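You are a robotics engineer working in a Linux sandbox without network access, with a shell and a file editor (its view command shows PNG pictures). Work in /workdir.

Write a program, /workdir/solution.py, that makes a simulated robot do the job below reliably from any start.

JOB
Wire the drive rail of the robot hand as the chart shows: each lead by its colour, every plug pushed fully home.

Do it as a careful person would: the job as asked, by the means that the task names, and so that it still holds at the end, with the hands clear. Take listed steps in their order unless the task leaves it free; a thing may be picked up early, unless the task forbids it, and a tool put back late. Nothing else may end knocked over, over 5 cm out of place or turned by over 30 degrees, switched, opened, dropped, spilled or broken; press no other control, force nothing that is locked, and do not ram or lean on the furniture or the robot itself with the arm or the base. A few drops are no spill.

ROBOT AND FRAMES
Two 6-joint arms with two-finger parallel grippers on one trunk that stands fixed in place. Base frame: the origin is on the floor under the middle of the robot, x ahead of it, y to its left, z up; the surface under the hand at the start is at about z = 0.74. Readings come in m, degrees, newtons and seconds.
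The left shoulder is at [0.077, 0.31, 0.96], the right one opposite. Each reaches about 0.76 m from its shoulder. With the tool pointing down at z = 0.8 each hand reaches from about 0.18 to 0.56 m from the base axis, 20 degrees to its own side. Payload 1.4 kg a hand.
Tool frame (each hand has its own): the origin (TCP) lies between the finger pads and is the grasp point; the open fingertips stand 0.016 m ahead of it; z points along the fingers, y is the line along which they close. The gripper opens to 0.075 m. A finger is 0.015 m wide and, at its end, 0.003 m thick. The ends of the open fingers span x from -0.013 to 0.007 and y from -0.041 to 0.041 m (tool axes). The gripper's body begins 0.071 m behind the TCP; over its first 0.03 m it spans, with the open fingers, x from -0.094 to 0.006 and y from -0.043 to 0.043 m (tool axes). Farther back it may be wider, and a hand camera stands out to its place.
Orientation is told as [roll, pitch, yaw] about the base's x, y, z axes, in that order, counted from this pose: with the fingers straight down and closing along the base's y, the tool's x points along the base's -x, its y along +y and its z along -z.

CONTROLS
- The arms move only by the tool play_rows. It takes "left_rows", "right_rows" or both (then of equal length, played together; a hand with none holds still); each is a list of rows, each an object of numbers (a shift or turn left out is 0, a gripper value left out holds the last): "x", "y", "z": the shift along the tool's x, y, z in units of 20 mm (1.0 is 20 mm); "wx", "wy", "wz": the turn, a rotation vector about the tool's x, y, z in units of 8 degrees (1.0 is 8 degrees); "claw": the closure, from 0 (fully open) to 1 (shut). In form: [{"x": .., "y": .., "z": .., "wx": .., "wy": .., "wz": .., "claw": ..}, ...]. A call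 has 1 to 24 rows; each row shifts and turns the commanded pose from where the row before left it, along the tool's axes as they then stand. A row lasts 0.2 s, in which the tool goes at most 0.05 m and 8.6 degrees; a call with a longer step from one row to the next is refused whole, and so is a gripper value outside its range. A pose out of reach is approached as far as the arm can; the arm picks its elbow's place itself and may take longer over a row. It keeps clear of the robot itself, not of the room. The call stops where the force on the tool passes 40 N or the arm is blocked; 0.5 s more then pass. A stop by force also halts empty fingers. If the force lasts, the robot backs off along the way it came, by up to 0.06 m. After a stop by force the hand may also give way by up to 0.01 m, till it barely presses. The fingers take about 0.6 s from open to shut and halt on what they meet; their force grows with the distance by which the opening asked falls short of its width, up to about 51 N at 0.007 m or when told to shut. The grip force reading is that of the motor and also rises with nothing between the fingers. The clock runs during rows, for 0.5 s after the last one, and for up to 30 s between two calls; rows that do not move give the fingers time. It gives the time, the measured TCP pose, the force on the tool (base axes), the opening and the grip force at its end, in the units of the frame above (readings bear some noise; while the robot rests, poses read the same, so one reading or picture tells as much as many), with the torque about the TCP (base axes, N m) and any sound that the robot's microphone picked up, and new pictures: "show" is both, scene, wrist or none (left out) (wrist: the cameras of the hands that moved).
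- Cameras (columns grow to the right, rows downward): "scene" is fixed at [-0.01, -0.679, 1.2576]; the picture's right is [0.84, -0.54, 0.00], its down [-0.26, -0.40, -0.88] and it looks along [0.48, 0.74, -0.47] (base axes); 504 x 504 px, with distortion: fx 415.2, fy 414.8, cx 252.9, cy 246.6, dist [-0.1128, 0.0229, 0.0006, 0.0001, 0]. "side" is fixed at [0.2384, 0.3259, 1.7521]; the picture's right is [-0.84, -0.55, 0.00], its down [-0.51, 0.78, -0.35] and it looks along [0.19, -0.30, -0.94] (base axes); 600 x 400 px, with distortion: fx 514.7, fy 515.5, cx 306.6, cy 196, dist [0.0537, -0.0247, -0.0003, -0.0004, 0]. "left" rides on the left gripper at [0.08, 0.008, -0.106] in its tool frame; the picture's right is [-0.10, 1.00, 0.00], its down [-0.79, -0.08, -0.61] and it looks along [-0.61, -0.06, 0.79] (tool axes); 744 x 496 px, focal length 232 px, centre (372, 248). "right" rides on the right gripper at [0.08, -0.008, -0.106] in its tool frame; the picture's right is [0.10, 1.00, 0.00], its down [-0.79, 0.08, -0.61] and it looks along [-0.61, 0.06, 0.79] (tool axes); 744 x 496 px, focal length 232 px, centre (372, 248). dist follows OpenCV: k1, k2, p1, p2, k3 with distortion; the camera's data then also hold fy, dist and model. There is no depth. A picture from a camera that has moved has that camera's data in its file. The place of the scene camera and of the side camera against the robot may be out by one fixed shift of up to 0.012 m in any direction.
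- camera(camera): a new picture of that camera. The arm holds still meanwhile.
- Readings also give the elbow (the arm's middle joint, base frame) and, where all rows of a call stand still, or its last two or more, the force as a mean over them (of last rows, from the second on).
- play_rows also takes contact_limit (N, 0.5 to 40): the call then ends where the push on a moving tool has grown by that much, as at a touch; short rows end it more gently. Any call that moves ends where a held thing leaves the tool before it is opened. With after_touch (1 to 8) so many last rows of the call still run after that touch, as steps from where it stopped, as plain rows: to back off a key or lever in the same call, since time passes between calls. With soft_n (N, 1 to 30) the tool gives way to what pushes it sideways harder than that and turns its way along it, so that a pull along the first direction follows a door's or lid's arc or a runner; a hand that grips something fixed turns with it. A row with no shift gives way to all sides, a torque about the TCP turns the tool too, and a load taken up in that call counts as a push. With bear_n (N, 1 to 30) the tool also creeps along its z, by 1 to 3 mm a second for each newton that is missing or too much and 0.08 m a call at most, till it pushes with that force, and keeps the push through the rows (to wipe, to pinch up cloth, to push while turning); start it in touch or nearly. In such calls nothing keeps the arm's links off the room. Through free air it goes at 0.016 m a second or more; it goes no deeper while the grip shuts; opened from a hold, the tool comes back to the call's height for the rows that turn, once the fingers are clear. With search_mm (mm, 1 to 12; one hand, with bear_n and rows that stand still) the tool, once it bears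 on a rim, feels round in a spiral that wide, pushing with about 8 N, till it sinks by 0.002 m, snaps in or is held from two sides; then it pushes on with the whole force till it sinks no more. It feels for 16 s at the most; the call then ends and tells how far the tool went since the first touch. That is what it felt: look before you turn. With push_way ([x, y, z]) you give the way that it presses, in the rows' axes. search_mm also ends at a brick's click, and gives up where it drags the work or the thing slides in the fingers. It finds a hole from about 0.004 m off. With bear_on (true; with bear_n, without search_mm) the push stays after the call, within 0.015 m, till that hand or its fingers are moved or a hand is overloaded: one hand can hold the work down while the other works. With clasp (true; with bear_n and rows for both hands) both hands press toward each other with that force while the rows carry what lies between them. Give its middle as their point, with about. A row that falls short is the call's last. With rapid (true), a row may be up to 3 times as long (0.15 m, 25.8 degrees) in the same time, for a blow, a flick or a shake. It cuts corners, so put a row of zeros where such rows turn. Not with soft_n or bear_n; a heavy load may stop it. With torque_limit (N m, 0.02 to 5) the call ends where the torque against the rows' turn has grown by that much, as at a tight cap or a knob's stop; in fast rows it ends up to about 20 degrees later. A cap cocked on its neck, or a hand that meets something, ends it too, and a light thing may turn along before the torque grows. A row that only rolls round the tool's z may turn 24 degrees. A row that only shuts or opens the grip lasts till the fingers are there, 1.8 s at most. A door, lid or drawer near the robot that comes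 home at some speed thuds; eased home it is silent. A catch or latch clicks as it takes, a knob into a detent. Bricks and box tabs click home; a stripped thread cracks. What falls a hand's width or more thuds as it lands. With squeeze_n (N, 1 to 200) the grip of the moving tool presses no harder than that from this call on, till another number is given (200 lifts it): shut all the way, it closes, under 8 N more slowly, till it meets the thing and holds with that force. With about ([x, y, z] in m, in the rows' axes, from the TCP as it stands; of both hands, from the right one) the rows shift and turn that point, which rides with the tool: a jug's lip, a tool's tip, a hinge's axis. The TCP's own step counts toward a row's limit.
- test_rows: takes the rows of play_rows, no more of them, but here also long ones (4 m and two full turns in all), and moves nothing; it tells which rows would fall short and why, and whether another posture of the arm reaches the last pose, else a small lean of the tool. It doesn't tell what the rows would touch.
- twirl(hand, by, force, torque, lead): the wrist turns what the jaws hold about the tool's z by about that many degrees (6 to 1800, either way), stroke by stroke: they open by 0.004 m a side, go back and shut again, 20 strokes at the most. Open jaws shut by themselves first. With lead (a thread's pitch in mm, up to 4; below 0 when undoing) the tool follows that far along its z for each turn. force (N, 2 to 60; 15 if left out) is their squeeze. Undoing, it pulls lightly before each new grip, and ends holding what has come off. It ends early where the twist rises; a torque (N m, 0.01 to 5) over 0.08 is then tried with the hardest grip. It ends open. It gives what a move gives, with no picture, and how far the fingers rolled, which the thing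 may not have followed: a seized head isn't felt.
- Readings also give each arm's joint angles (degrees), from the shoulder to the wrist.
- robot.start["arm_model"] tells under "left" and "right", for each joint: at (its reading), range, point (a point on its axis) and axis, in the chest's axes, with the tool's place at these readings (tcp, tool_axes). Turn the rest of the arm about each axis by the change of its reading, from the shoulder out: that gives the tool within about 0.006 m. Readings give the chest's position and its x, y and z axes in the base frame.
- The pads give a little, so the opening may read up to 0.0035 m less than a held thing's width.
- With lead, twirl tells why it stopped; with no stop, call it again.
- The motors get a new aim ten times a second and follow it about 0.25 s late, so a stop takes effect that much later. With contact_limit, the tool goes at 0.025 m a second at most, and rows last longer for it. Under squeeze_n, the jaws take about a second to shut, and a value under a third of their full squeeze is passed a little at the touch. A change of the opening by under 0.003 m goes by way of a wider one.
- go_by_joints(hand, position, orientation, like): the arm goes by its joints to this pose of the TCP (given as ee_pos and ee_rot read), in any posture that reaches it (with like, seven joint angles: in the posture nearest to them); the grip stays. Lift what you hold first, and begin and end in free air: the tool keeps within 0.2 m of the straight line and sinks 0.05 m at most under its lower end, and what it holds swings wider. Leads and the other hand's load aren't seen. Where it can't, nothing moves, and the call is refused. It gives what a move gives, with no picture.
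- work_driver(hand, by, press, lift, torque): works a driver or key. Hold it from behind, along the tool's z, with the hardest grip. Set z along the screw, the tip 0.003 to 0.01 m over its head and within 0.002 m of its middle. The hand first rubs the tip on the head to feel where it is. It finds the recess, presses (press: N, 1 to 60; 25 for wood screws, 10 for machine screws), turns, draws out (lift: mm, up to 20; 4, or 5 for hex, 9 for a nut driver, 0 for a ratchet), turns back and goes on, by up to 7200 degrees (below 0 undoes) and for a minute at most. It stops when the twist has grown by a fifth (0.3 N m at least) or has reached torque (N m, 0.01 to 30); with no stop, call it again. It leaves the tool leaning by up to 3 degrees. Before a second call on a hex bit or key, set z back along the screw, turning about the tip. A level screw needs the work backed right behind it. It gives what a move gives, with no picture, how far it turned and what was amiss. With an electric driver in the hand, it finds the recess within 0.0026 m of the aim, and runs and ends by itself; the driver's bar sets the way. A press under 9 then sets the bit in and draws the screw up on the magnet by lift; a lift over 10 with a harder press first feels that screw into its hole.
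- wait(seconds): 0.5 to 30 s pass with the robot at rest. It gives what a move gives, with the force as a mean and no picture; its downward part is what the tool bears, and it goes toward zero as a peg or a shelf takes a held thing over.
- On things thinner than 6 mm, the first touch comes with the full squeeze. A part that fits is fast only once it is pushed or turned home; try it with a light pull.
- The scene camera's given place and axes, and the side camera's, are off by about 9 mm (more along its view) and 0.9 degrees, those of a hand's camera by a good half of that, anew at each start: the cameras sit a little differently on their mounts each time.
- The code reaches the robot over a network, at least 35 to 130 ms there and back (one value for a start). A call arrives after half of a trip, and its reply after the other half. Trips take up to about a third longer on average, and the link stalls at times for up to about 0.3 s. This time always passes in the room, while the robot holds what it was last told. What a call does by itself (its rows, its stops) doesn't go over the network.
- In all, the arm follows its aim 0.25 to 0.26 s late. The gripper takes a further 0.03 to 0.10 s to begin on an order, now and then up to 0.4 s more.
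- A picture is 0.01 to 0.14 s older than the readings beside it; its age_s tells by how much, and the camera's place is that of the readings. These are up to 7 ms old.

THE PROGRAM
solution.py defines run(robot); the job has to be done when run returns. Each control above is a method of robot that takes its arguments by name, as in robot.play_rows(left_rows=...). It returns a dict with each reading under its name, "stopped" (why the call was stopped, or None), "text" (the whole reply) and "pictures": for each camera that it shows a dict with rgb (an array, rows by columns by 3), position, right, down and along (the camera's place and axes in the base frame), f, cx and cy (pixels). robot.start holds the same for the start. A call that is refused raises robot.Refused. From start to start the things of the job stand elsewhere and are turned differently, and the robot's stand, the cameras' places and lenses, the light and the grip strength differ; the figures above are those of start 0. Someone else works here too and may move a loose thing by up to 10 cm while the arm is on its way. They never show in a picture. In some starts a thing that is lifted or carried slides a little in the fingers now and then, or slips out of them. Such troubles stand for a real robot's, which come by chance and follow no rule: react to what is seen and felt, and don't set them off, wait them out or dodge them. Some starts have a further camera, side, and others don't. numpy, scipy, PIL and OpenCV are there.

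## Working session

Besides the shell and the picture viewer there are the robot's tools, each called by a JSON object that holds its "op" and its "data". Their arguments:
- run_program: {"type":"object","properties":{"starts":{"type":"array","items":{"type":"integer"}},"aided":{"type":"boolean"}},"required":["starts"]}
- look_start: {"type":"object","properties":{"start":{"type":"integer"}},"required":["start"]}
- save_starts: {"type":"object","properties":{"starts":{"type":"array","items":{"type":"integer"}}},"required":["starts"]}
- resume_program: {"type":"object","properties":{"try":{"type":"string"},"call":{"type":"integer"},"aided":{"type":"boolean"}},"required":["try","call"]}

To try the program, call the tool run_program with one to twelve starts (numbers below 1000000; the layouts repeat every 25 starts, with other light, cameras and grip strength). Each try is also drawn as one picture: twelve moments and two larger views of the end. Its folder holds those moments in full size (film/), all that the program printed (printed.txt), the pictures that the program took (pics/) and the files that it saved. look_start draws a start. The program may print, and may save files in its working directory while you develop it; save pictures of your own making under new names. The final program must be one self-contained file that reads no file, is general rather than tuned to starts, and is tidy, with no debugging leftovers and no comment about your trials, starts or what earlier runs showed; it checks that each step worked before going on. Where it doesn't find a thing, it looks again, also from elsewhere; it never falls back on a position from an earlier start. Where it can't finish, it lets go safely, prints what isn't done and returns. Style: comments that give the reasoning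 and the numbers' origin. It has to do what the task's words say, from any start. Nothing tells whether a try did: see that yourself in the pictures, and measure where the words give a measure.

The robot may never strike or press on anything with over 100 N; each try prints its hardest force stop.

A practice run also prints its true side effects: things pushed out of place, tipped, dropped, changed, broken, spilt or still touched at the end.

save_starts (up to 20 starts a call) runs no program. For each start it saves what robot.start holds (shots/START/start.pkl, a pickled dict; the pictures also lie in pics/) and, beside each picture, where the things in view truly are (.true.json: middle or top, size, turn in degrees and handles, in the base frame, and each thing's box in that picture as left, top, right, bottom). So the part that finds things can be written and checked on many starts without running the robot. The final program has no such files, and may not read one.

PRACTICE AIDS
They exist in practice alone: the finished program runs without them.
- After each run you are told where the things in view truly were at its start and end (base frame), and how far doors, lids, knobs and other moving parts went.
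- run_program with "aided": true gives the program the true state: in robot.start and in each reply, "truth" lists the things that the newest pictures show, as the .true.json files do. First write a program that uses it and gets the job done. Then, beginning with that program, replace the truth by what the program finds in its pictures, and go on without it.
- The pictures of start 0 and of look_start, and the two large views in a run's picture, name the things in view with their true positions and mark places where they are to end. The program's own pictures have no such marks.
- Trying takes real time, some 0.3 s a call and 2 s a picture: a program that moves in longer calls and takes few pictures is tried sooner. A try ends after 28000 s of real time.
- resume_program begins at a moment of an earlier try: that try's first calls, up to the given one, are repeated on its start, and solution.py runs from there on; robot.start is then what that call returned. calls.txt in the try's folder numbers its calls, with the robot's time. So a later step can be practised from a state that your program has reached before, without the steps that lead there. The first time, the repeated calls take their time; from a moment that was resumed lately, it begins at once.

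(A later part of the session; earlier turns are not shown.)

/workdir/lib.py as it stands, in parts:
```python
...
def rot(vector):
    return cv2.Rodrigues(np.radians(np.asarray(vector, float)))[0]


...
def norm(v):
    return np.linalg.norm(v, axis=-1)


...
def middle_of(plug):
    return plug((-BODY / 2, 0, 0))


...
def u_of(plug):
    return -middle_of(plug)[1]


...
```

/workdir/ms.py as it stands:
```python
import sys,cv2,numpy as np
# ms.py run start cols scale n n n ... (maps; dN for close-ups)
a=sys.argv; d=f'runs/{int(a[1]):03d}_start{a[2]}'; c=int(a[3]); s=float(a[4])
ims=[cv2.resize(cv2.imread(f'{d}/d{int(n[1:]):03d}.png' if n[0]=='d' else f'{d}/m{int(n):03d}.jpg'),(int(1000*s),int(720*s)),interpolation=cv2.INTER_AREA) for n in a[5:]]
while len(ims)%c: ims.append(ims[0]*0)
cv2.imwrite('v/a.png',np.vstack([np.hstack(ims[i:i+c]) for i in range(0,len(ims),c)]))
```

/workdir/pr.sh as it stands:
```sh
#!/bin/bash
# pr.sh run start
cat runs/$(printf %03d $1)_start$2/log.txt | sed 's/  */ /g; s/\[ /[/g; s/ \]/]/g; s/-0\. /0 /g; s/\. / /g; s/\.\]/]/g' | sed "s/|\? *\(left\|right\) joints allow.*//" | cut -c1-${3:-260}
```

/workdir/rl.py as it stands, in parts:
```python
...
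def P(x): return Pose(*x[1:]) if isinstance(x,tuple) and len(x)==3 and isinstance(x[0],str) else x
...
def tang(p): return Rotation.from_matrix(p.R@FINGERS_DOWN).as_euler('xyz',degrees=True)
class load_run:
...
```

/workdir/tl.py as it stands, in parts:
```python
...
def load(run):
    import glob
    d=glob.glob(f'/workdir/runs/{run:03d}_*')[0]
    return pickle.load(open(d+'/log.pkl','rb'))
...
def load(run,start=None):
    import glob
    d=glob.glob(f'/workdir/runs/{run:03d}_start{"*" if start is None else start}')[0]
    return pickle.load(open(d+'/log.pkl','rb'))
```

View /workdir/v/a.png

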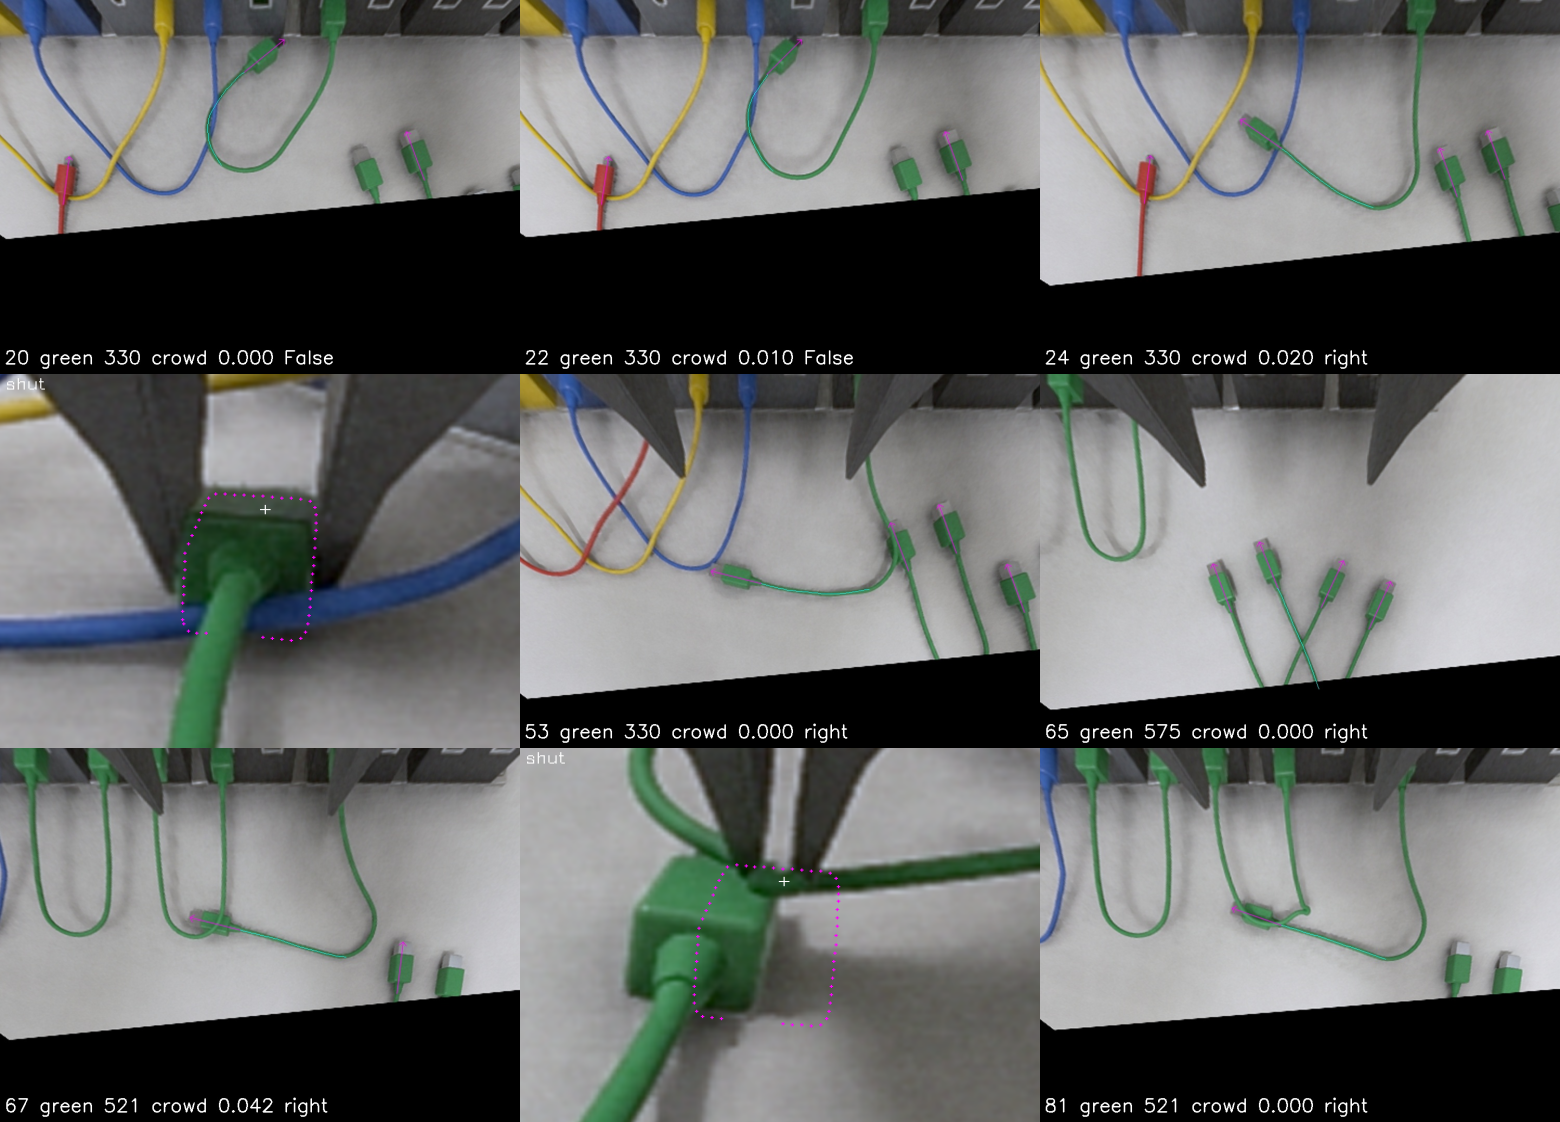

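```bash
cd /workdir
cat > m32.py <<'E'
from rl import *
import re,sys
rows=[]
for run,sts in ((14,(12,14,15,17,20,21,22)),(17,(38,43,44,49,41,48))):
  for st in sts:
    L=load_run(run,st); txt=open(L.d+'/log.txt').read().split('\n')
    last=None; state=0
    for l in txt:
        m=re.match(r' m(\d+) (red|yellow|blue|green) (\d+) crowd (\S+) (\w+) \[(.*?)\] \[(.*?)\]',l)
        if l.startswith('=='): state=0; last=None
        if m:
            n=int(m[1]); c=m[2]; u=int(m[3]); p=np.array(m[6].split(),float); yaw=float(m[7].split()[2])
            if state==0:
                others=[P(x) for x in L.maps[n-1]['plugs'][c]]; others=[o for o in others if norm(middle_of(o)-p)>5]
                last=(c,u,p,yaw,others)
            elif state==1 and last and last[1]!=u:
                c0,u0,p0,yaw0,others=last; s=np.sign(u-u0)
                o=[o for o in others if s*(u_of(o)+p0[1])>0]; o=min(o,key=lambda o:norm(middle_of(o)-p0)) if o else None
                rows.append((c,st,u0,s,p0[0],s*(-p0[1]-u0),-s*yaw0,*( (middle_of(o)[0],s*(u_of(o)-u0)) if o else (0,0)),p[0],s*(-p[1]-u0),-s*yaw,float(m[4]),m[5][0])); state=2
        if l.strip().startswith('in') and state==0: state=1
print('c st u1 s | first x,du,yaw | other x,du -> second x,du,yaw crowd (du,yaw + toward 2nd socket)')
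for r in sorted(rows,key=lambda r:(r[0],r[5])): print(r[0][0],r[1],r[2],'+-'[int(r[3]<0)],'|',*[f'{v:.0f}' for v in r[4:7]],'|',*[f'{v:.0f}' for v in r[7:9]],'->',*[f'{v:.0f}' for v in r[9:12]],'' if r[12]<.015 else 'CROWD','' if r[13] in 'lr' else r[13])
E
python m32.py
```

```text
c st u1 s | first x,du,yaw | other x,du -> second x,du,yaw crowd (du,yaw + toward 2nd socket)
b 15 292 - | -49 -15 19 | -65 31 -> -29 26 -3  F
b 44 292 - | -56 -10 34 | -68 32 -> -52 57 19  
b 22 292 - | -85 18 -23 | -65 62 -> -50 70 19  
b 43 292 - | -80 18 6 | -85 66 -> -69 81 33  
b 12 292 - | -110 19 -5 | -111 65 -> -76 86 26  
b 14 292 - | -54 20 24 | -82 63 -> -68 79 33 CROWD 
b 38 292 - | -50 22 -6 | -45 70 -> -42 71 15  
b 21 292 - | -117 35 -11 | -111 70 -> -87 90 45  
b 49 292 - | -89 36 -17 | -75 82 -> -65 84 31  
b 41 292 - | -65 36 32 | -101 74 -> -92 89 47  
b 20 292 - | -129 42 -40 | -113 88 -> -97 77 90  N
b 48 151 + | -76 124 -14 | -64 171 -> -71 174 27  
g 38 330 + | -133 -22 14 | -146 25 -> -52 105 36  
g 20 575 - | -50 -19 15 | -63 28 -> -26 42 2  
g 21 427 + | -128 -19 2 | -130 29 -> -35 80 21  
g 41 481 - | -56 -17 -7 | -50 30 -> -25 37 -2  
g 48 481 - | -139 -16 -5 | -134 32 -> -61 81 37 CROWD 
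g 14 521 + | -154 -15 1 | -155 32 -> -70 88 42  
g 38 481 - | -101 -15 1 | -103 33 -> -26 70 12  F
g 15 481 - | -66 -13 10 | -75 35 -> -30 55 12  
g 44 575 - | -149 -9 22 | -169 35 -> -132 105 76 CROWD 
g 21 575 - | -139 -9 5 | -143 39 -> -91 92 55 CROWD 
g 49 387 - | -61 -6 30 | -85 34 -> -39 66 20  
g 21 330 + | -47 -6 12 | -57 41 -> -29 56 10  
g 20 481 - | -96 -5 -31 | -71 35 -> -25 41 -0  
g 14 427 + | -94 -5 -4 | -90 42 -> -38 66 20  
g 17 481 - | -139 -4 13 | -150 42 -> -102 96 60 CROWD 
g 14 330 + | -105 -2 22 | -127 41 -> -99 60 48  
g 17 330 + | -60 -1 -10 | -52 46 -> -18 46 9  F
g 20 330 + | -92 0 31 | -118 41 -> -65 98 40 CROWD 
g 43 427 + | -140 2 -3 | -138 50 -> -84 92 51  
g 43 387 - | -110 2 -23 | -92 46 -> -38 64 19  
g 12 387 - | -62 2 -16 | -49 48 -> -29 52 10  
g 15 575 - | -54 3 -0 | 0 0 -> -28 -53 -11  
g 17 575 - | -71 4 -21 | -54 49 -> -32 53 8  
g 44 427 + | -130 4 -20 | -114 49 -> -52 76 30  
g 41 387 - | -110 6 -29 | -78 36 -> -25 45 3  
g 48 521 + | -131 6 8 | -162 74 -> -133 100 77 CROWD 
g 44 387 - | -77 7 -48 | -47 40 -> -19 55 -51  F
g 48 387 - | -123 13 -6 | -131 126 -> -123 115 72 CROWD 
g 22 575 - | -51 16 1 | 0 0 -> -26 -30 3  F
g 12 575 - | -152 18 -68 | -104 36 -> -28 -12 -57 CROWD F
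g 38 615 + | -142 20 -0 | -157 83 -> -127 102 74  
g 38 521 + | -108 29 8 | -111 100 -> -101 99 61  
g 48 615 + | -112 30 -8 | -106 77 -> -76 89 44  
g 49 521 + | -57 30 28 | -80 72 -> -75 74 39  
g 22 481 - | -76 32 -21 | -59 76 -> -47 72 26  
g 12 615 + | -42 33 1 | -43 81 -> -40 77 19  
g 43 521 + | -52 33 20 | -69 78 -> -65 78 33  
g 49 427 + | -88 36 -1 | -90 80 -> -68 86 42 CROWD 
g 43 615 + | -69 40 -3 | -66 88 -> -57 83 34  
g 41 521 + | -94 44 5 | -99 92 -> -84 92 51  
g 22 387 - | -137 44 19 | -155 88 -> -133 100 76  
g 41 615 + | -93 48 -17 | -78 94 -> -66 86 40  
g 49 615 + | -77 48 -21 | -60 93 -> -53 84 31  
g 15 387 - | -117 49 29 | -145 89 -> -127 100 74  
g 17 615 + | -106 53 5 | -111 101 -> -95 99 57  
g 14 669 - | -79 55 7 | -85 103 -> -75 98 46  
g 21 615 + | -81 58 -12 | -71 105 -> -62 96 39  
g 22 669 - | -150 61 12 | -166 120 -> -145 118 83  
g 20 615 + | -102 68 31 | -128 109 -> -116 109 68  
g 15 669 - | -162 90 24 | -201 141 -> -178 135 100  
r 15 0 + | -84 -15 29 | -108 27 -> -68 70 26  
r 43 0 + | -124 -11 16 | -138 35 -> -103 86 46  
r 12 0 + | -58 3 28 | -80 46 -> -61 65 20  
r 44 0 + | -180 4 -27 | -135 149 -> -135 149 8 CROWD 
r 14 0 + | -44 4 26 | -65 48 -> -54 60 16  
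r 41 0 + | -111 16 -1 | -80 45 -> -57 63 18  
r 21 0 + | -47 21 29 | -70 63 -> -63 72 23 CROWD 
r 49 0 + | -135 28 -1 | -127 141 -> -128 140 18 CROWD 
r 38 0 + | -134 53 -69 | 0 0 -> -205 51 -178  N
r 48 216 - | -101 195 -17 | -87 241 -> -86 221 61  
r 22 216 - | -74 202 -23 | -54 247 -> -59 226 55  
r 20 216 - | -115 205 -21 | -98 250 -> -94 231 66  
r 17 216 - | -66 218 -8 | -60 266 -> -70 231 61  
y 17 78 + | -88 -14 8 | -95 34 -> -51 64 17  
y 44 78 + | -75 -12 14 | -86 35 -> -66 67 24 CROWD 
y 49 78 + | -45 6 16 | -59 52 -> -49 63 10 CROWD 
y 15 78 + | -108 8 -28 | -87 49 -> -57 68 21 CROWD 
y 20 78 + | -47 25 -2 | -45 73 -> -42 75 14 CROWD F
y 41 78 + | -117 31 8 | -123 78 -> -106 98 52 CROWD 
y 22 78 + | -53 34 -4 | 0 0 -> -47 82 18 CROWD F
y 21 78 + | -84 35 -18 | -71 81 -> -61 84 25 CROWD 
y 38 78 + | -74 38 31 | -79 94 -> -62 106 26  
y 48 78 + | -91 45 10 | -99 92 -> -90 99 43  
y 43 78 + | -128 49 -9 | -121 96 -> -106 107 50 CROWD 
y 14 78 + | -83 53 4 | -87 101 -> -80 103 38  
y 12 254 - | -80 156 39 | -100 179 -> -102 124 75  
```

```bash
cd /workdir && ./pr.sh 17 38 190 | sed -n '/m29 green/,/m33 green/p;/m47 green/,/PAIR\|m52/p;/m65 yellow/,/m66/p' | grep -v "survey\|carry\|travel off\| m[0-9]* partner" | tr '\n' ';' | sed 's/; F/ F/g; s/;/\n/g' | cut -c1-330
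```

```text
 m29 green 521 crowd 0.000 right [-120.6 -551.7 6.1] [3.8 -0.5 -13] yggggbb n 31
 334 r d15 hover: [-106.3 -554.9 5.5] [1.9 0.1 -12.9] share 1.00 moved [1.7 -0.3 -0.7] w 25.2 n 26 
 338 r d16 shut: [-105.6 -553.9 6.8] [0.3 -0.1 -13.1] share 0.73 heel 2.23 covered 0.00 ahead 1.08 high 0.74 w 15.1 n 19 
 343 r d17 standoff: [-28 -522.8 42.3] [-0.1 0.3 -0.5] before 0.70 share 0.72 px 1.05 off [-1.2 0.2 -0.2] da -0.31 SLID clear 6.23 w 15.1 n 29 
 at [-2.3 -0.1 -0.7] F10 [5 0.6 1.1] F16 [6.3 0.8 1.6] F21 [7.6 0.5 2.2] F26 [8.6 0.3 2.8] F31 [9.8 -0.5 2.8]
 STOP right [-42.2 -522.8 49.8] stopped in row 3 (right hand): the arm was blocked
 the commanded pose is now the measured one F35 [-5.1 -1.1 -5.7] F0 [5.6 0.4 -0]
 NOSNAP
 358 r d18 home: [-8 -521.2 39.3] [0.5 -2.4 -0.4] w 15.0 n 28  F-6 [0.5 -1.2 -3] F-12 [-24.2 -5.1 -16.9]
 pair [16.4 317.8 1174.7]
 m33 green 521 crowd 0.000 right [-107.9 -549.7 6.1] [3 -0.5 -8.5] ggbb n 32
 m47 green 615 crowd 0.000 right [-141.5 -634.9 6.3] [-0.8 -0.3 0.1] ggbb n 30
 584 r d27 hover: [-126.1 -634.2 5] [-0.1 0.4 0.9] share 0.98 moved [2.4 0.7 -1.3] w 24.8 n 31 
 588 r d28 shut: [-126.7 -636.3 6.3] [-0.5 0 0.2] share 0.64 heel 2.54 covered 0.00 ahead 0.08 high 1.06 w 15.1 n 23 
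 593 r d29 standoff: [-30.7 -617.6 44.6] [-0.3 0.1 0] before 0.82 share 0.88 px 1.05 off [-2 0.2 0.1] da 0.83 SLID clear 7.20 w 15.0 n 21 
 at [-2 -0.6 0.8] F10 [8.1 -0.7 1.7] F16 [13.6 -1.8 2.6] F21 [15.7 -2.8 3.4] F26 [17.7 -2.8 4.2] F31 [21.6 -2.7 5.5]S
 STOP right [-23.6 -617.6 54.8] stopped in row 3 (right hand): the arm was blocked
 the commanded pose is now the measured one F35 [15.4 -2.6 1] F0 [15.7 -2.4 0.9]
 in
 m49 green 669 crowd 0.000 right [-126.6 -717.4 6.2] [3.2 -0.5 -73.8] g n 25
 625 r d30 hover: [-126.6 -733.7 5.4] [0.3 -0.4 -74] share 0.99 moved [-3.6 -3.8 -0.8] w 24.3 n 7 
 STOP right [-126.4 -708 30.8] stopped in row 3 (right hand): the force on the tool passed its limit at 45 N (the readings are from after the
 m51 green 669 crowd 0.000 right [-125.9 -719 6.1] [4.1 0.2 -73.4] g n 25
 647 r d31 hover: [-125.8 -735.7 5.1] [0.9 0.1 -73.5] share 1.00 moved [-3.6 -4.3 -1] w 24.1 n 7 
 653 r d32 shut: [-128.1 -735.6 6.2] [-0.9 -0.1 -73.5] share 0.62 heel 1.02 covered 0.00 ahead -1.90 high -0.44 w 15.1 n 7 
 659 r d33 standoff: [-29.1 -669.9 38.6] [0.3 0.6 -0.4] before 0.85 share 0.95 px 1.18 off [-1.1 0.4 -0.2] da -0.35 SLID clear 8.37 w 15.1 n 18 
 at [-2.1 -0.6 0.5] F10 [8.3 0.6 1.8] F16 [13.5 1.1 2.4] F21 [15.2 1.2 3.2] F26 [16.3 1.2 4.5] F31 [18.1 1.2 5.8]
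 STOP right [-27.1 -667.7 54.9] heard: snap | stopped in row 3 (right hand): the arm was blocked
 the commanded pose is now the measured one F35 [14 1 2.7]S F0 [14.1 -0.4 2.6]
 in
 m65 yellow 78 crowd 0.000 left [-81.3 -120.1 6.9] [0 -0.3 -30.2] rryy n 27
 814 l d40 hover: [-69.6 -127 6.8] [-0.2 0.1 -30.3] share 0.98 moved [0.5 -0.4 -0.2] w 23.0 n 34 
 818 l d41 shut: [-68.5 -125.6 7.7] [-0.3 -0.2 -29.2] share 0.70 heel 1.27 covered 0.00 ahead -0.26 high -0.79 w 12.2 n 29 
 822 l d42 standoff: [-29.3 -78.4 40.1] [-1 1.1 0.9] before 0.43 share 0.65 px 1.84 off [3.7 -0.4 -2.1] da -7.99 SLID slid! clear 4.49 w 12.2 n 20 
 at [-3.1 0.2 -0.2] F10 [10.5 0.5 2.2] F16 [15.5 2.1 2.6] F21 [17.3 2 2.9] F26 [18.6 2 3.3]
 STOP left [-29 -76.7 56.9] stopped in row 4 (left hand): the arm was blocked
 the commanded pose is now the measured one F31 [12.9 1.5 0.6]
 STOP left [-28.3 -76.2 56.5] stopped in row 17 (left hand): the arm was blocked
 the commanded pose is now the measured one F35 [13.8 1.8 0.9] F0 [14.1 1.7 1]
 NOSNAP
 840 l d43 home: [-0.6 -78.4 41.3] [-0.1 0.4 0.2] w 12.6 n 18  F-6 [11.9 -1 0.1] F-12 [8.9 -1.5 -1] F-18 [-50.5 2.1 -20.6]
```

```bash
cd /workdir && ./pr.sh 17 38 230 | sed -n '/m132/,/m147/p' | grep -v "survey\|carry\|travel off\| m[0-9]* partner\| end " | tr '\n' ';' | sed 's/; F/ F/g; s/;/\n/g' | cut -c1-330; python ms.py 17 38 4 0.4 d18 d43 d77 d78 d79 d80 d81 d82
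```

```text
 seats 0: 0.0/0.85 78: 2.8/0.73 151: 0.2/0.74 254: -0.3/0.98 292: -0.6/1.00 330: -0.1/1.00 387: 1.0/0.67 427: -0.2/0.90 481: -0.1/0.95 521: -0.1/0.95 575: 0.8/0.87 615: 0.3/0.99 669: 1.0/1.00
 1684 l d77 seated: [-2.8 -78 40.5] [0 0 0] off [2.2 0.6 1.1] w 12.6 n 17  F16 [17.3 1.3 1.6] F21 [18.7 1.1 2.1] F26 [19.5 1 3.1] F0 [14.7 1 -1.1]
 again
 1711 r d78 seated: [-1 -387 40.5] [0 0 0] off [5.2 0.6 9.8] w 0.0 n 23 
 1722 r d79 seated: [-0.8 -575 40.5] [0 0 0] off [2.9 0.2 7.4] w 0.0 n 20 
 1735 r d80 seated: [-1 -669 40.5] [0 0 0] off [-0.6 -0.9 -1.2] w 0.0 n 14 heard: pop
 seats 0: -0.1/0.85 78: -0.6/0.56 151: -0.4/0.70 254: -0.3/0.97 292: -0.7/1.00 330: -0.1/1.00 387: 1.1/0.80 427: -0.6/0.95 481: -0.1/0.95 521: 0.1/0.97 575: 7.4/0.80 615: 0.4/0.93 669: 6.0/0.01
 1768 r d81 seated: [-1.1 -387 40.5] [0 0 0] off [3.5 -0.9 0.7] w 15.0 n 22  F16 [18.1 -3 1.6] F21 [19.5 -3.8 2.6] F26 [20.5 -4 3.3] F0 [15.3 -1.9 -0.2]
 again
 1786 r d82 seated: [-7.4 -575 40.5] [0 0 0] off [1.9 -2.7 0.4] w 0.0 n 20 heard: pop
 seats 0: 0.0/0.84 78: -0.7/0.58 151: -0.4/0.70 254: -0.3/0.98 292: -0.6/1.00 330: -0.1/0.98 387: 0.0/0.89 427: -0.6/0.90 481: -0.4/0.95 521: 0.1/0.97 575: 7.8/0.40 615: 0.1/0.98
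 plan 0:-1.0 615:-1.0
== ('red', 0, 216)
```

View /workdir/v/a.png

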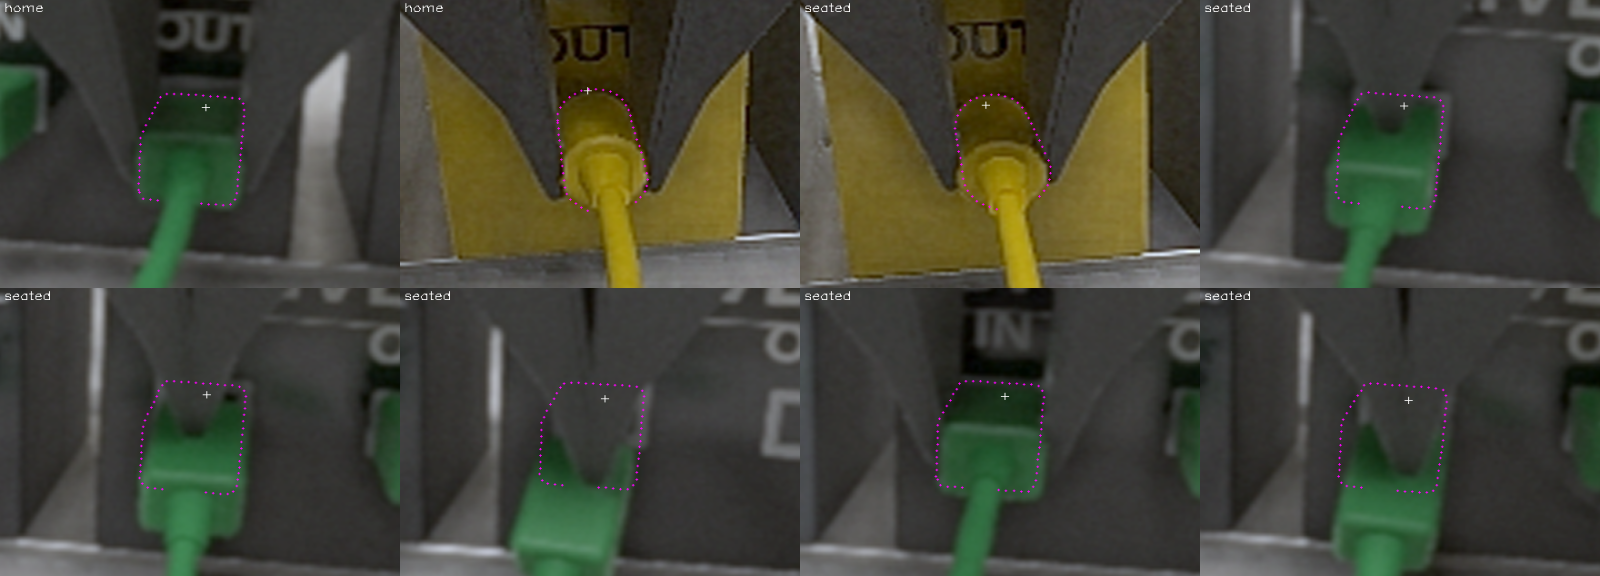

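```bash
cd /workdir && cat > m33.py <<'E'
from rl import *
for st in (38,43,44,49,41,48):
    L=load_run(17,st); M=L.M
    for side in ('left','right'):
        e=[];e2=[];e0=[]
        for i in range(1,len(M)-2):
            s,aim,read=M[i][0],P(M[i][1]),P(M[i][2])
            if s!=side or M[i-1][0]!=s: continue
            d=aim.t-P(M[i-1][1]).t; d2=P(M[i+1][1]).t-aim.t
            if -42<d[2]<-27 and norm(d[:2])<12 and -17<d2[2]<-4:
                ax=rot((0,0,tang(aim)[2]))
                e0.append((P(M[i-1][2]).t-P(M[i-1][1]).t)@ax); e.append((read.t-aim.t)@ax); e2.append((P(M[i+1][2]).t-P(M[i+1][1]).t)@ax)
        if e: print(st,side[0],len(e),'hover sd',np.std(e0,0),'above mean',np.mean(e,0),'sd',np.std(e,0),'max',abs(np.array(e)).max(0),'final-above lag change sd',np.std(np.array(e2)-e,0))
    K=pickle.load(open(L.d+'/looks.pkl','rb')); r=np.array([norm(k[2]) for k in K if k[1]>=8 and not k[0]])
    print('   looks',len(K),'retaken',sum(k[0] for k in K),'blind',sum(k[1]<8 and k[0] for k in K),'rest pct',np.percentile(r,[50,90,99,100]))
L=load_run(17,38)
for i,m in enumerate(L.M):
    if 1705<m[6]<1736: print(round(m[6]),m[5],P(m[1]).t,P(m[2]).t-P(m[1]).t,m[4])
E
python m33.py
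```

```text
38 l 26 hover sd [3.4 3.1 1.1] above mean [ 0.6 -0.4  0.5] sd [3.3 3.2 1. ] max [6.7 5.9 2.4] final-above lag change sd [1.  0.9 1.9]
38 r 20 hover sd [2.9 2.6 1.6] above mean [ 0.9 -2.8  1.4] sd [2.9 2.5 1.5] max [5.7 6.9 4. ] final-above lag change sd [1.1 1.1 2.2]
   looks 339 retaken 28 blind 24 rest pct [1.  2.  3.5 3.7]
43 l 6 hover sd [2.1 1.3 1. ] above mean [-1.4  2.9  1.4] sd [1.7 0.9 1.1] max [3.1 4.  3.2] final-above lag change sd [0.3 0.8 1.4]
43 r 25 hover sd [2.  2.5 2. ] above mean [2.5 3.5 4. ] sd [2.4 3.1 1.8] max [6.6 7.2 6.8] final-above lag change sd [1.4 0.8 4. ]
   looks 200 retaken 30 blind 26 rest pct [0.9 1.8 3.7 3.9]
44 l 9 hover sd [1.4 1.1 1.3] above mean [-1.   1.1  0.9] sd [1.  1.  1.2] max [3.1 2.6 2.1] final-above lag change sd [0.5 0.3 1. ]
44 r 36 hover sd [1.4 3.  0.8] above mean [ 1.7 -4.1  3. ] sd [1.8 4.1 1.1] max [ 7.6 10.2  6.4] final-above lag change sd [1.1 1.9 3.2]
   looks 260 retaken 32 blind 0 rest pct [1.2 3.6 5.3 5.6]
49 l 8 hover sd [1.2 1.1 1.2] above mean [ 0.2 -0.1  0.8] sd [1.2 1.1 1.3] max [1.7 2.1 2.5] final-above lag change sd [1.1 0.6 1.1]
49 r 14 hover sd [1.4 1.3 0.7] above mean [0.5 1.  1.5] sd [1.6 1.2 1.1] max [3.1 3.8 4. ] final-above lag change sd [0.8 0.6 1.3]
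   looks 140 retaken 8 blind 5 rest pct [1.1 2.2 3.5 3.5]
41 l 18 hover sd [3.4 1.7 1.2] above mean [5.5 0.7 2.5] sd [4.1 2.3 1.6] max [12.7  6.2  7.1] final-above lag change sd [1.  0.6 0.9]
41 r 6 hover sd [0.6 0.7 0.6] above mean [-0.1  0.2  1.8] sd [0.5 1.2 0.6] max [0.9 1.9 2.8] final-above lag change sd [0.4 0.7 0.4]
   looks 162 retaken 4 blind 3 rest pct [1.5 2.3 3.3 3.5]
48 l 4 hover sd [0.5 0.9 0.4] above mean [-0.3 -0.4  0.7] sd [0.5 1.1 0.4] max [1.1 1.9 1.3] final-above lag change sd [0.5 0.3 0.2]
48 r 29 hover sd [1.1 2.5 1.6] above mean [-0.4  0.9  0.5] sd [1.2 2.8 1.6] max [3.2 8.1 3.5] final-above lag change sd [0.9 1.3 1.6]
   looks 202 retaken 9 blind 3 rest pct [0.8 2.4 3.7 3.8]
1707 16 [471.6 -51.1 833.4] [ 5.4 -5.3 -1.3] [-4.  -3.1 -0.2]
1708 3 [470.  -52.3 799.1] [ 5.8 -6.4  1.4] [1.9 1.6 7. ]
1710 3 [466.1 -47.9 788.2] [  7.9 -10.    8.9] [-6.5 -3.2 20.4]
1711 1 [466.1 -47.9 788.2] [ 9.  -4.9  8.4] [-6.8 -2.1 16.3]
1713 1 [466.1 -47.9 788.2] [10.4 -4.2 13.4] [-1.1 -1.4  1. ]
1715 6 [455.  -51.7 856.6] [ 4.3 -3.9 -3. ] [ 3.7  1.9 -1.9]
1718 10 [ 468.5 -241.7  833.8] [ 4.3 -6.9 -0.9] [ 4.7  1.3 -0.8]
1720 4 [ 469.6 -239.1  796.9] [ 3.9 -6.   1.5] [-2.1 -0.5  5. ]
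1721 3 [ 466.9 -234.9  786. ] [ 6.1 -8.1  7.4] [-12.3  -2.3  26.4]
1722 1 [ 466.9 -234.9  786. ] [ 5.4 -5.6  5.7] [-12.1  -0.2  23.2]
1724 1 [ 466.9 -234.9  786. ] [ 6.3 -6.8 10.7] [-0.5  1.4  0.2]
1726 6 [ 452.1 -240.9  851.7] [ 4.2 -4.7 -0.8] [ 5.3  1.  -1.3]
1728 7 [ 468.3 -334.4  832.9] [ 2.5 -6.1  1.9] [-4.3  1.5  0.1]
1730 4 [ 469.3 -332.6  796.2] [ 2.4 -6.3  1.2] [-1.8  0.   5.5]
1731 3 [ 467.6 -328.2  785.6] [ 3.9 -8.6  6.6] [-11.5  -3.3  25.3]
1732 1 [ 467.6 -328.2  785.6] [ 3.  -5.4  5.1] [-15.5   1.1  25.6]
```

```bash
cd /workdir && python ms.py 17 38 3 0.5 89 93 105 115 118 119 123 125 d76
```

```text
(no output)
```

View /workdir/v/a.png

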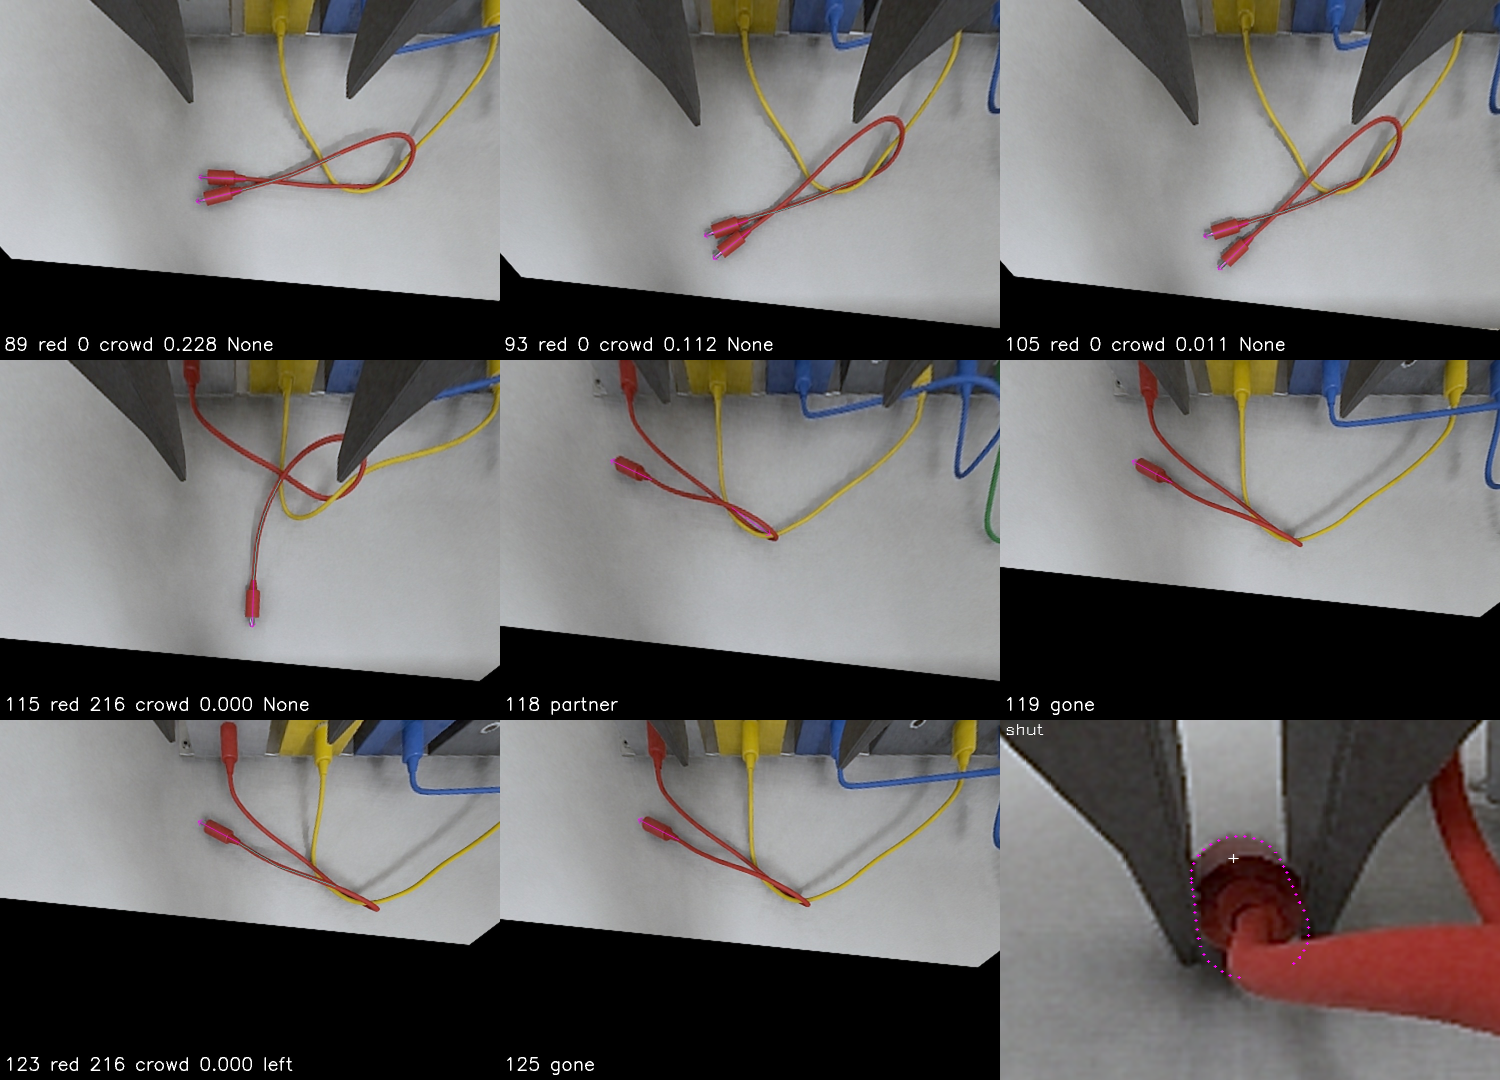

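```bash
cd /workdir && for s in 43 49 41 48; do ./tr.sh 17 $s | sed 's/m[0-9]*:[0-9]* c0.00 [lr] \[[-0-9,]*\] y[-0-9]* IN/./g' ; done;  ./pr.sh 17 44 200 | sed -n '/m65 green/,/m66/p' | grep -v "survey\|carry\|travel off\| m[0-9]* partner" | tr '\n' ';' | sed 's/; F/ F/g; s/;/\n/g' | cut -c1-250
```

```text
('green', 330, 387) . | . | 
('green', 427, 481) . | . | 
('green', 521, 575) . | m20:575 c0.00 r [-65,-599] y-33 STOP IN | 
('green', 615, 669) m25:615 c0.00 r [-69,-655] y3 d20shut(s0.64 c0.0 a5 h-0 w15.1); IN | m27:669 c0.00 r [-57,-698] y-34 d24shut(s0.15 c0.0 a10 h11 w0.0); m29:669 c0.00 r [-52,-701] y-34 d26shut(s0.12 c0.0 a14 h11 w0.0); m31:669 c0.00 r [-46,-704] y-34 d27pinch(-35,2)EMPTY; m33:669 c0.00 r [-46,-708] y-33 d29shut(s0.03 c0.0 a4 h3 w0.0); m35:669 c0.00 r [-54,-729] y-44 d31shut(s0.31 c0.0 a9 h11 w0.0); m37:669 c0.00 r [-49,-732] y-44 d32pinch(-35,-1)EMPTY; m39:669 c0.00 r [-52,-737] y-44 d34shut(s0.11 c0.0 a13 h10 w0.0); m41:669 c0.00 r [-47,-741] y-45 d36shut(s0.15 c0.0 a11 h11 w0.0); m43:669 c0.00 r [-43,-743] y-45 d37pinch(-35,-0)EMPTY; 
('blue', 151, 292) m47:292 c0.00 r [-80,-274] y6 d39shut(s0.71 c0.0 a4 h-0 w12.3); IN | m49:151 c0.00 l [-69,-211] y33 d43shut(s0.82 c0.0 a4 h-1 w12.3); IN | 
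('yellow', 78, 254) . | m55:254 c0.14 l [-106,-185] y-50 d49pinch(-28,20); . | 
('red', 0, 216) . | . | 
78:-0.8/0.44 (seats) 
('green', 615, 669) m72:669 c0.00 r [-43,-746] y-42 d60shut(s0.42 c0.0 a8 h10 w0.0); m74:669 c0.00 r [-40,-749] y-42 d62shut(s0.1 c0.0 a11 h11 w0.0); m76:669 c0.00 r [-37,-753] y-42 d63pinch(-34,8)EMPTY; m78:669 c0.00 r [-39,-753] y-42 d65shut(s0.32 c0.0 a7 h10 w0.0); m80:669 c0.00 r [-36,-754] y-42 d67shut(s0.12 c0.0 a11 h10 w0.0); m82:669 c0.00 r [-35,-753] y-42 d68pinch(-34,7)EMPTY; m84:669 c0.00 r [-34,-751] y-41 STOP d70shut(s0.08 c0.0 a10 h13 w0.0); . | 
78:-0.8/0.40 (seats)

('blue', 151, 292) . | . | 
('yellow', 78, 254) . | m12:254 c0.04 l [-49,-141] y-10 d10pinch(-34,6); m14:254 c0.01 l [-78,-147] y-23 IN | 
('green', 330, 387) . | . | 
('green', 615, 669) . | . | 
('green', 521, 575) . | . | 
('green', 427, 481) m39:427 c0.00 r [-36,-455] y6 d33shut(s0.25 c0.0 a1 h0 w13.3); m43:481 c0.00 F [-34,-489] y-10 d34pinch(-35,-3); m47:427 c0.00 r [-56,-459] y1 d35pinch(-34,8); m51:481 c0.00 r [-82,-488] y-9 d37shut(s0.6 c0.0 a-1 h-1 w13.0); tip . | m57:481 c0.02 r [-68,-512] y-42 d41pinch(-26,24); m59:481 c0.02 r [-73,-513] y-46 d42pinch(-24,25)EMPTY; m61:481 c0.02 r [-68,-512] y-43 IN | 
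('red', 0, 216) . | m68:216 c0.06 l [-128,-140] y-18 d49pinch(-50,3); . | 
 (seats)

('green', 330, 387) . | . | 
('green', 427, 481) . | . | 
('green', 521, 575) . | . | 
('green', 615, 669) . | . | 
('blue', 151, 292) . | . | 
('yellow', 78, 254) m44:78 c0.00 l [-117,-109] y-8 STOP IN | m46:254 c0.13 l [-106,-176] y-52 d34pinch(-32,13); . | 
('red', 0, 216) m52:0 c0.00 l [-57,4] y1 d39shut(s0.89 c0.0 a5 h0 w12.3); d40shut(s0.8 c0.0 a3 h2 w12.3); m56:0 c0.00 l [-56,2] y2 d42shut(s0.82 c0.0 a5 h-0 w12.3); d43shut(s0.86 c0.0 a3 h2 w12.3); m60:0 c0.00 l [-57,0] y2 d44pinch(-35,-1); m64:0 c0.00 l [-87,-7] y1 d46shut(s0.83 c0.0 a5 h0 w12.3); d47shut(s0.79 c0.0 a3 h3 w12.5); m68:0 c0.00 l [-86,-10] y1 d49shut(s0.85 c0.0 a5 h-0 w12.3); d50shut(s0.91 c0.0 a4 h2 w12.3); m72:0 c0.00 l [-86,-13] y0 d51pinch(-35,-0); m76:0 c0.00 l [-111,-16] y1 d53shut(s0.91 c0.0 a6 h-0 w12.6); IN | m78:216 c0.00 l [-57,-63] y-18 d57shut(s0.74 c0.0 a5 h0 w12.3); d58shut(s0.94 c0.0 a5 h2 w12.5); m80:216 c0.00 l [-55,-62] y-18 d60shut(s0.92 c0.0 a7 h2 w12.5); d61shut(s0.9 c0.0 a4 h2 w12.5); m82:216 c0.00 l [-54,-60] y-18 d62pinch(-35,2); m84:216 c0.00 l [-78,-70] y-33 d64shut(s0.85 c0.0 a6 h-0 w12.5); IN | 
 (seats)

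('yellow', 78, 254) . | . | 
('red', 0, 216) . | . | 
('blue', 151, 292) . | . | 
('green', 615, 669) . | . | 
('green', 521, 575) m29:521 c0.00 N [-165,-552] y20 turn m33:521 c0.00 N [-151,-552] y15 turn m37:521 c0.00 r [-142,-552] y9 d29pinch(-35,-5); m41:521 c0.00 N [-174,-553] y13 turn m45:575 c0.00 N [-147,-593] y8 turn m49:575 c0.00 r [-140,-594] y9 d34pinch(-35,-6); m53:521 c0.00 N [-159,-550] y2 turn m57:521 c0.00 N [-140,-539] y-3 turn m61:521 c0.00 r [-141,-539] y-5 d39pinch(-35,3); 
('green', 330, 387) . | m67:330 c0.01 r [-123,-272] y72 d43pinch(-34,-7); . | 
('green', 427, 481) . | m76:427 c0.02 r [-61,-400] y37 d50pinch(-32,-13); m78:427 c0.02 r [-79,-394] y50 d51pinch(-29,-20); m80:427 c0.02 r [-96,-391] y59 d53shut(s0.78 c0.0 a4 h2 w14.8); IN | 
 (seats) 
('green', 521, 575) m89:521 c0.00 N [-174,-537] y-2 turn m93:521 c0.00 r [-131,-527] y-8 STOP IN | m95:575 c0.03 r [-133,-621] y-77 d61pinch(-33,10)EMPTY; m97:575 c0.03 r [-134,-622] y-77 d62pinch(-34,10)EMPTY; m99:575 c0.03 r [-134,-623] y-74 STOP d64shut(s0.08 c0.0 a4 h12 w0.0); m101:575 c0.03 r [-134,-626] y-74 d65pinch(-34,8); m103:575 c0.03 r [-154,-624] y-82 d66pinch(-32,13); m105:575 c0.00 r [-175,-619] y-92 d67pinch(-30,18); . | 
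521:0.5/0.98 (seats)
 m65 green 575 crowd 0.000 right [-148.7 -584 6.6] [-0.3 -0.7 22.4] gggg n 26
 817 r d46 hover: [-135.7 -578.8 5.9] [-0.4 -0.2 21.8] share 1.00 moved [1 0.3 -0.9] w 25.1 n 35 
 820 r d47 shut: [-136.4 -578.8 6.9] [0 -0.2 22] share 0.73 heel 3.11 covered 0.00 ahead 1.36 high 1.59 w 14.9 n 33 
 825 r d48 standoff: [-26.8 -576.3 45] [-0.1 0 -0] before 0.78 share 0.82 px 0.88 off [-1.6 0.3 0.1] da 0.80 SLID clear 6.02 w 14.9 n 26 
 at [-1.5 0.1 1.4] F10 [3.7 -0.6 -0.2]
 miss F0 [1.2 -0.3 -3.1]
 835 r d49 standoff: [-27.3 -572.9 39.7] [0 0.3 0.4] before 0.61 share 0.77 px 1.86 off [-1.5 0.3 -0.1] da -4.75 SLID clear 6.02 w 14.9 n 26 
 at [-0.9 -0.1 0.7] F10 [3.4 -0.3 0.4]
 miss F0 [1.3 0.2 -1.9]
 844 r d50 standoff: [-26.9 -572.8 40.9] [-0.1 0.2 0.5] before 0.66 share 0.78 px 0.74 off [-1.5 0.2 0.1] da 0.93 SLID clear 6.02 w 14.9 n 25 
 at [-1.5 0.4 -0.5] F10 [3.8 0 -1.8]
 miss F0 [1.3 0.7 -4.1]
 854 r d51 standoff: [-27.2 -572.1 39.7] [0 0.5 0.5] before 0.63 share 0.79 px 1.87 off [-1.2 0.3 -0.2] da -4.95 SLID clear 6.02 w 14.9 n 25 
 at [-0.9 -0.1 1.8] F10 [5.6 -1.1 1.6] F16 [11.6 -2.7 2.7] F21 [14.2 -2.6 3.7] F26 [16.3 -3.1 3.7] F31 [20 -3.2 4.8]S
 STOP right [-23.8 -577.6 53.7] stopped in row 3 (right hand): the arm was blocked
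 the commanded pose is now the measured one F35 [14.1 -2.4 0.3] F0 [14.5 -1.5 0.2]
 in
```

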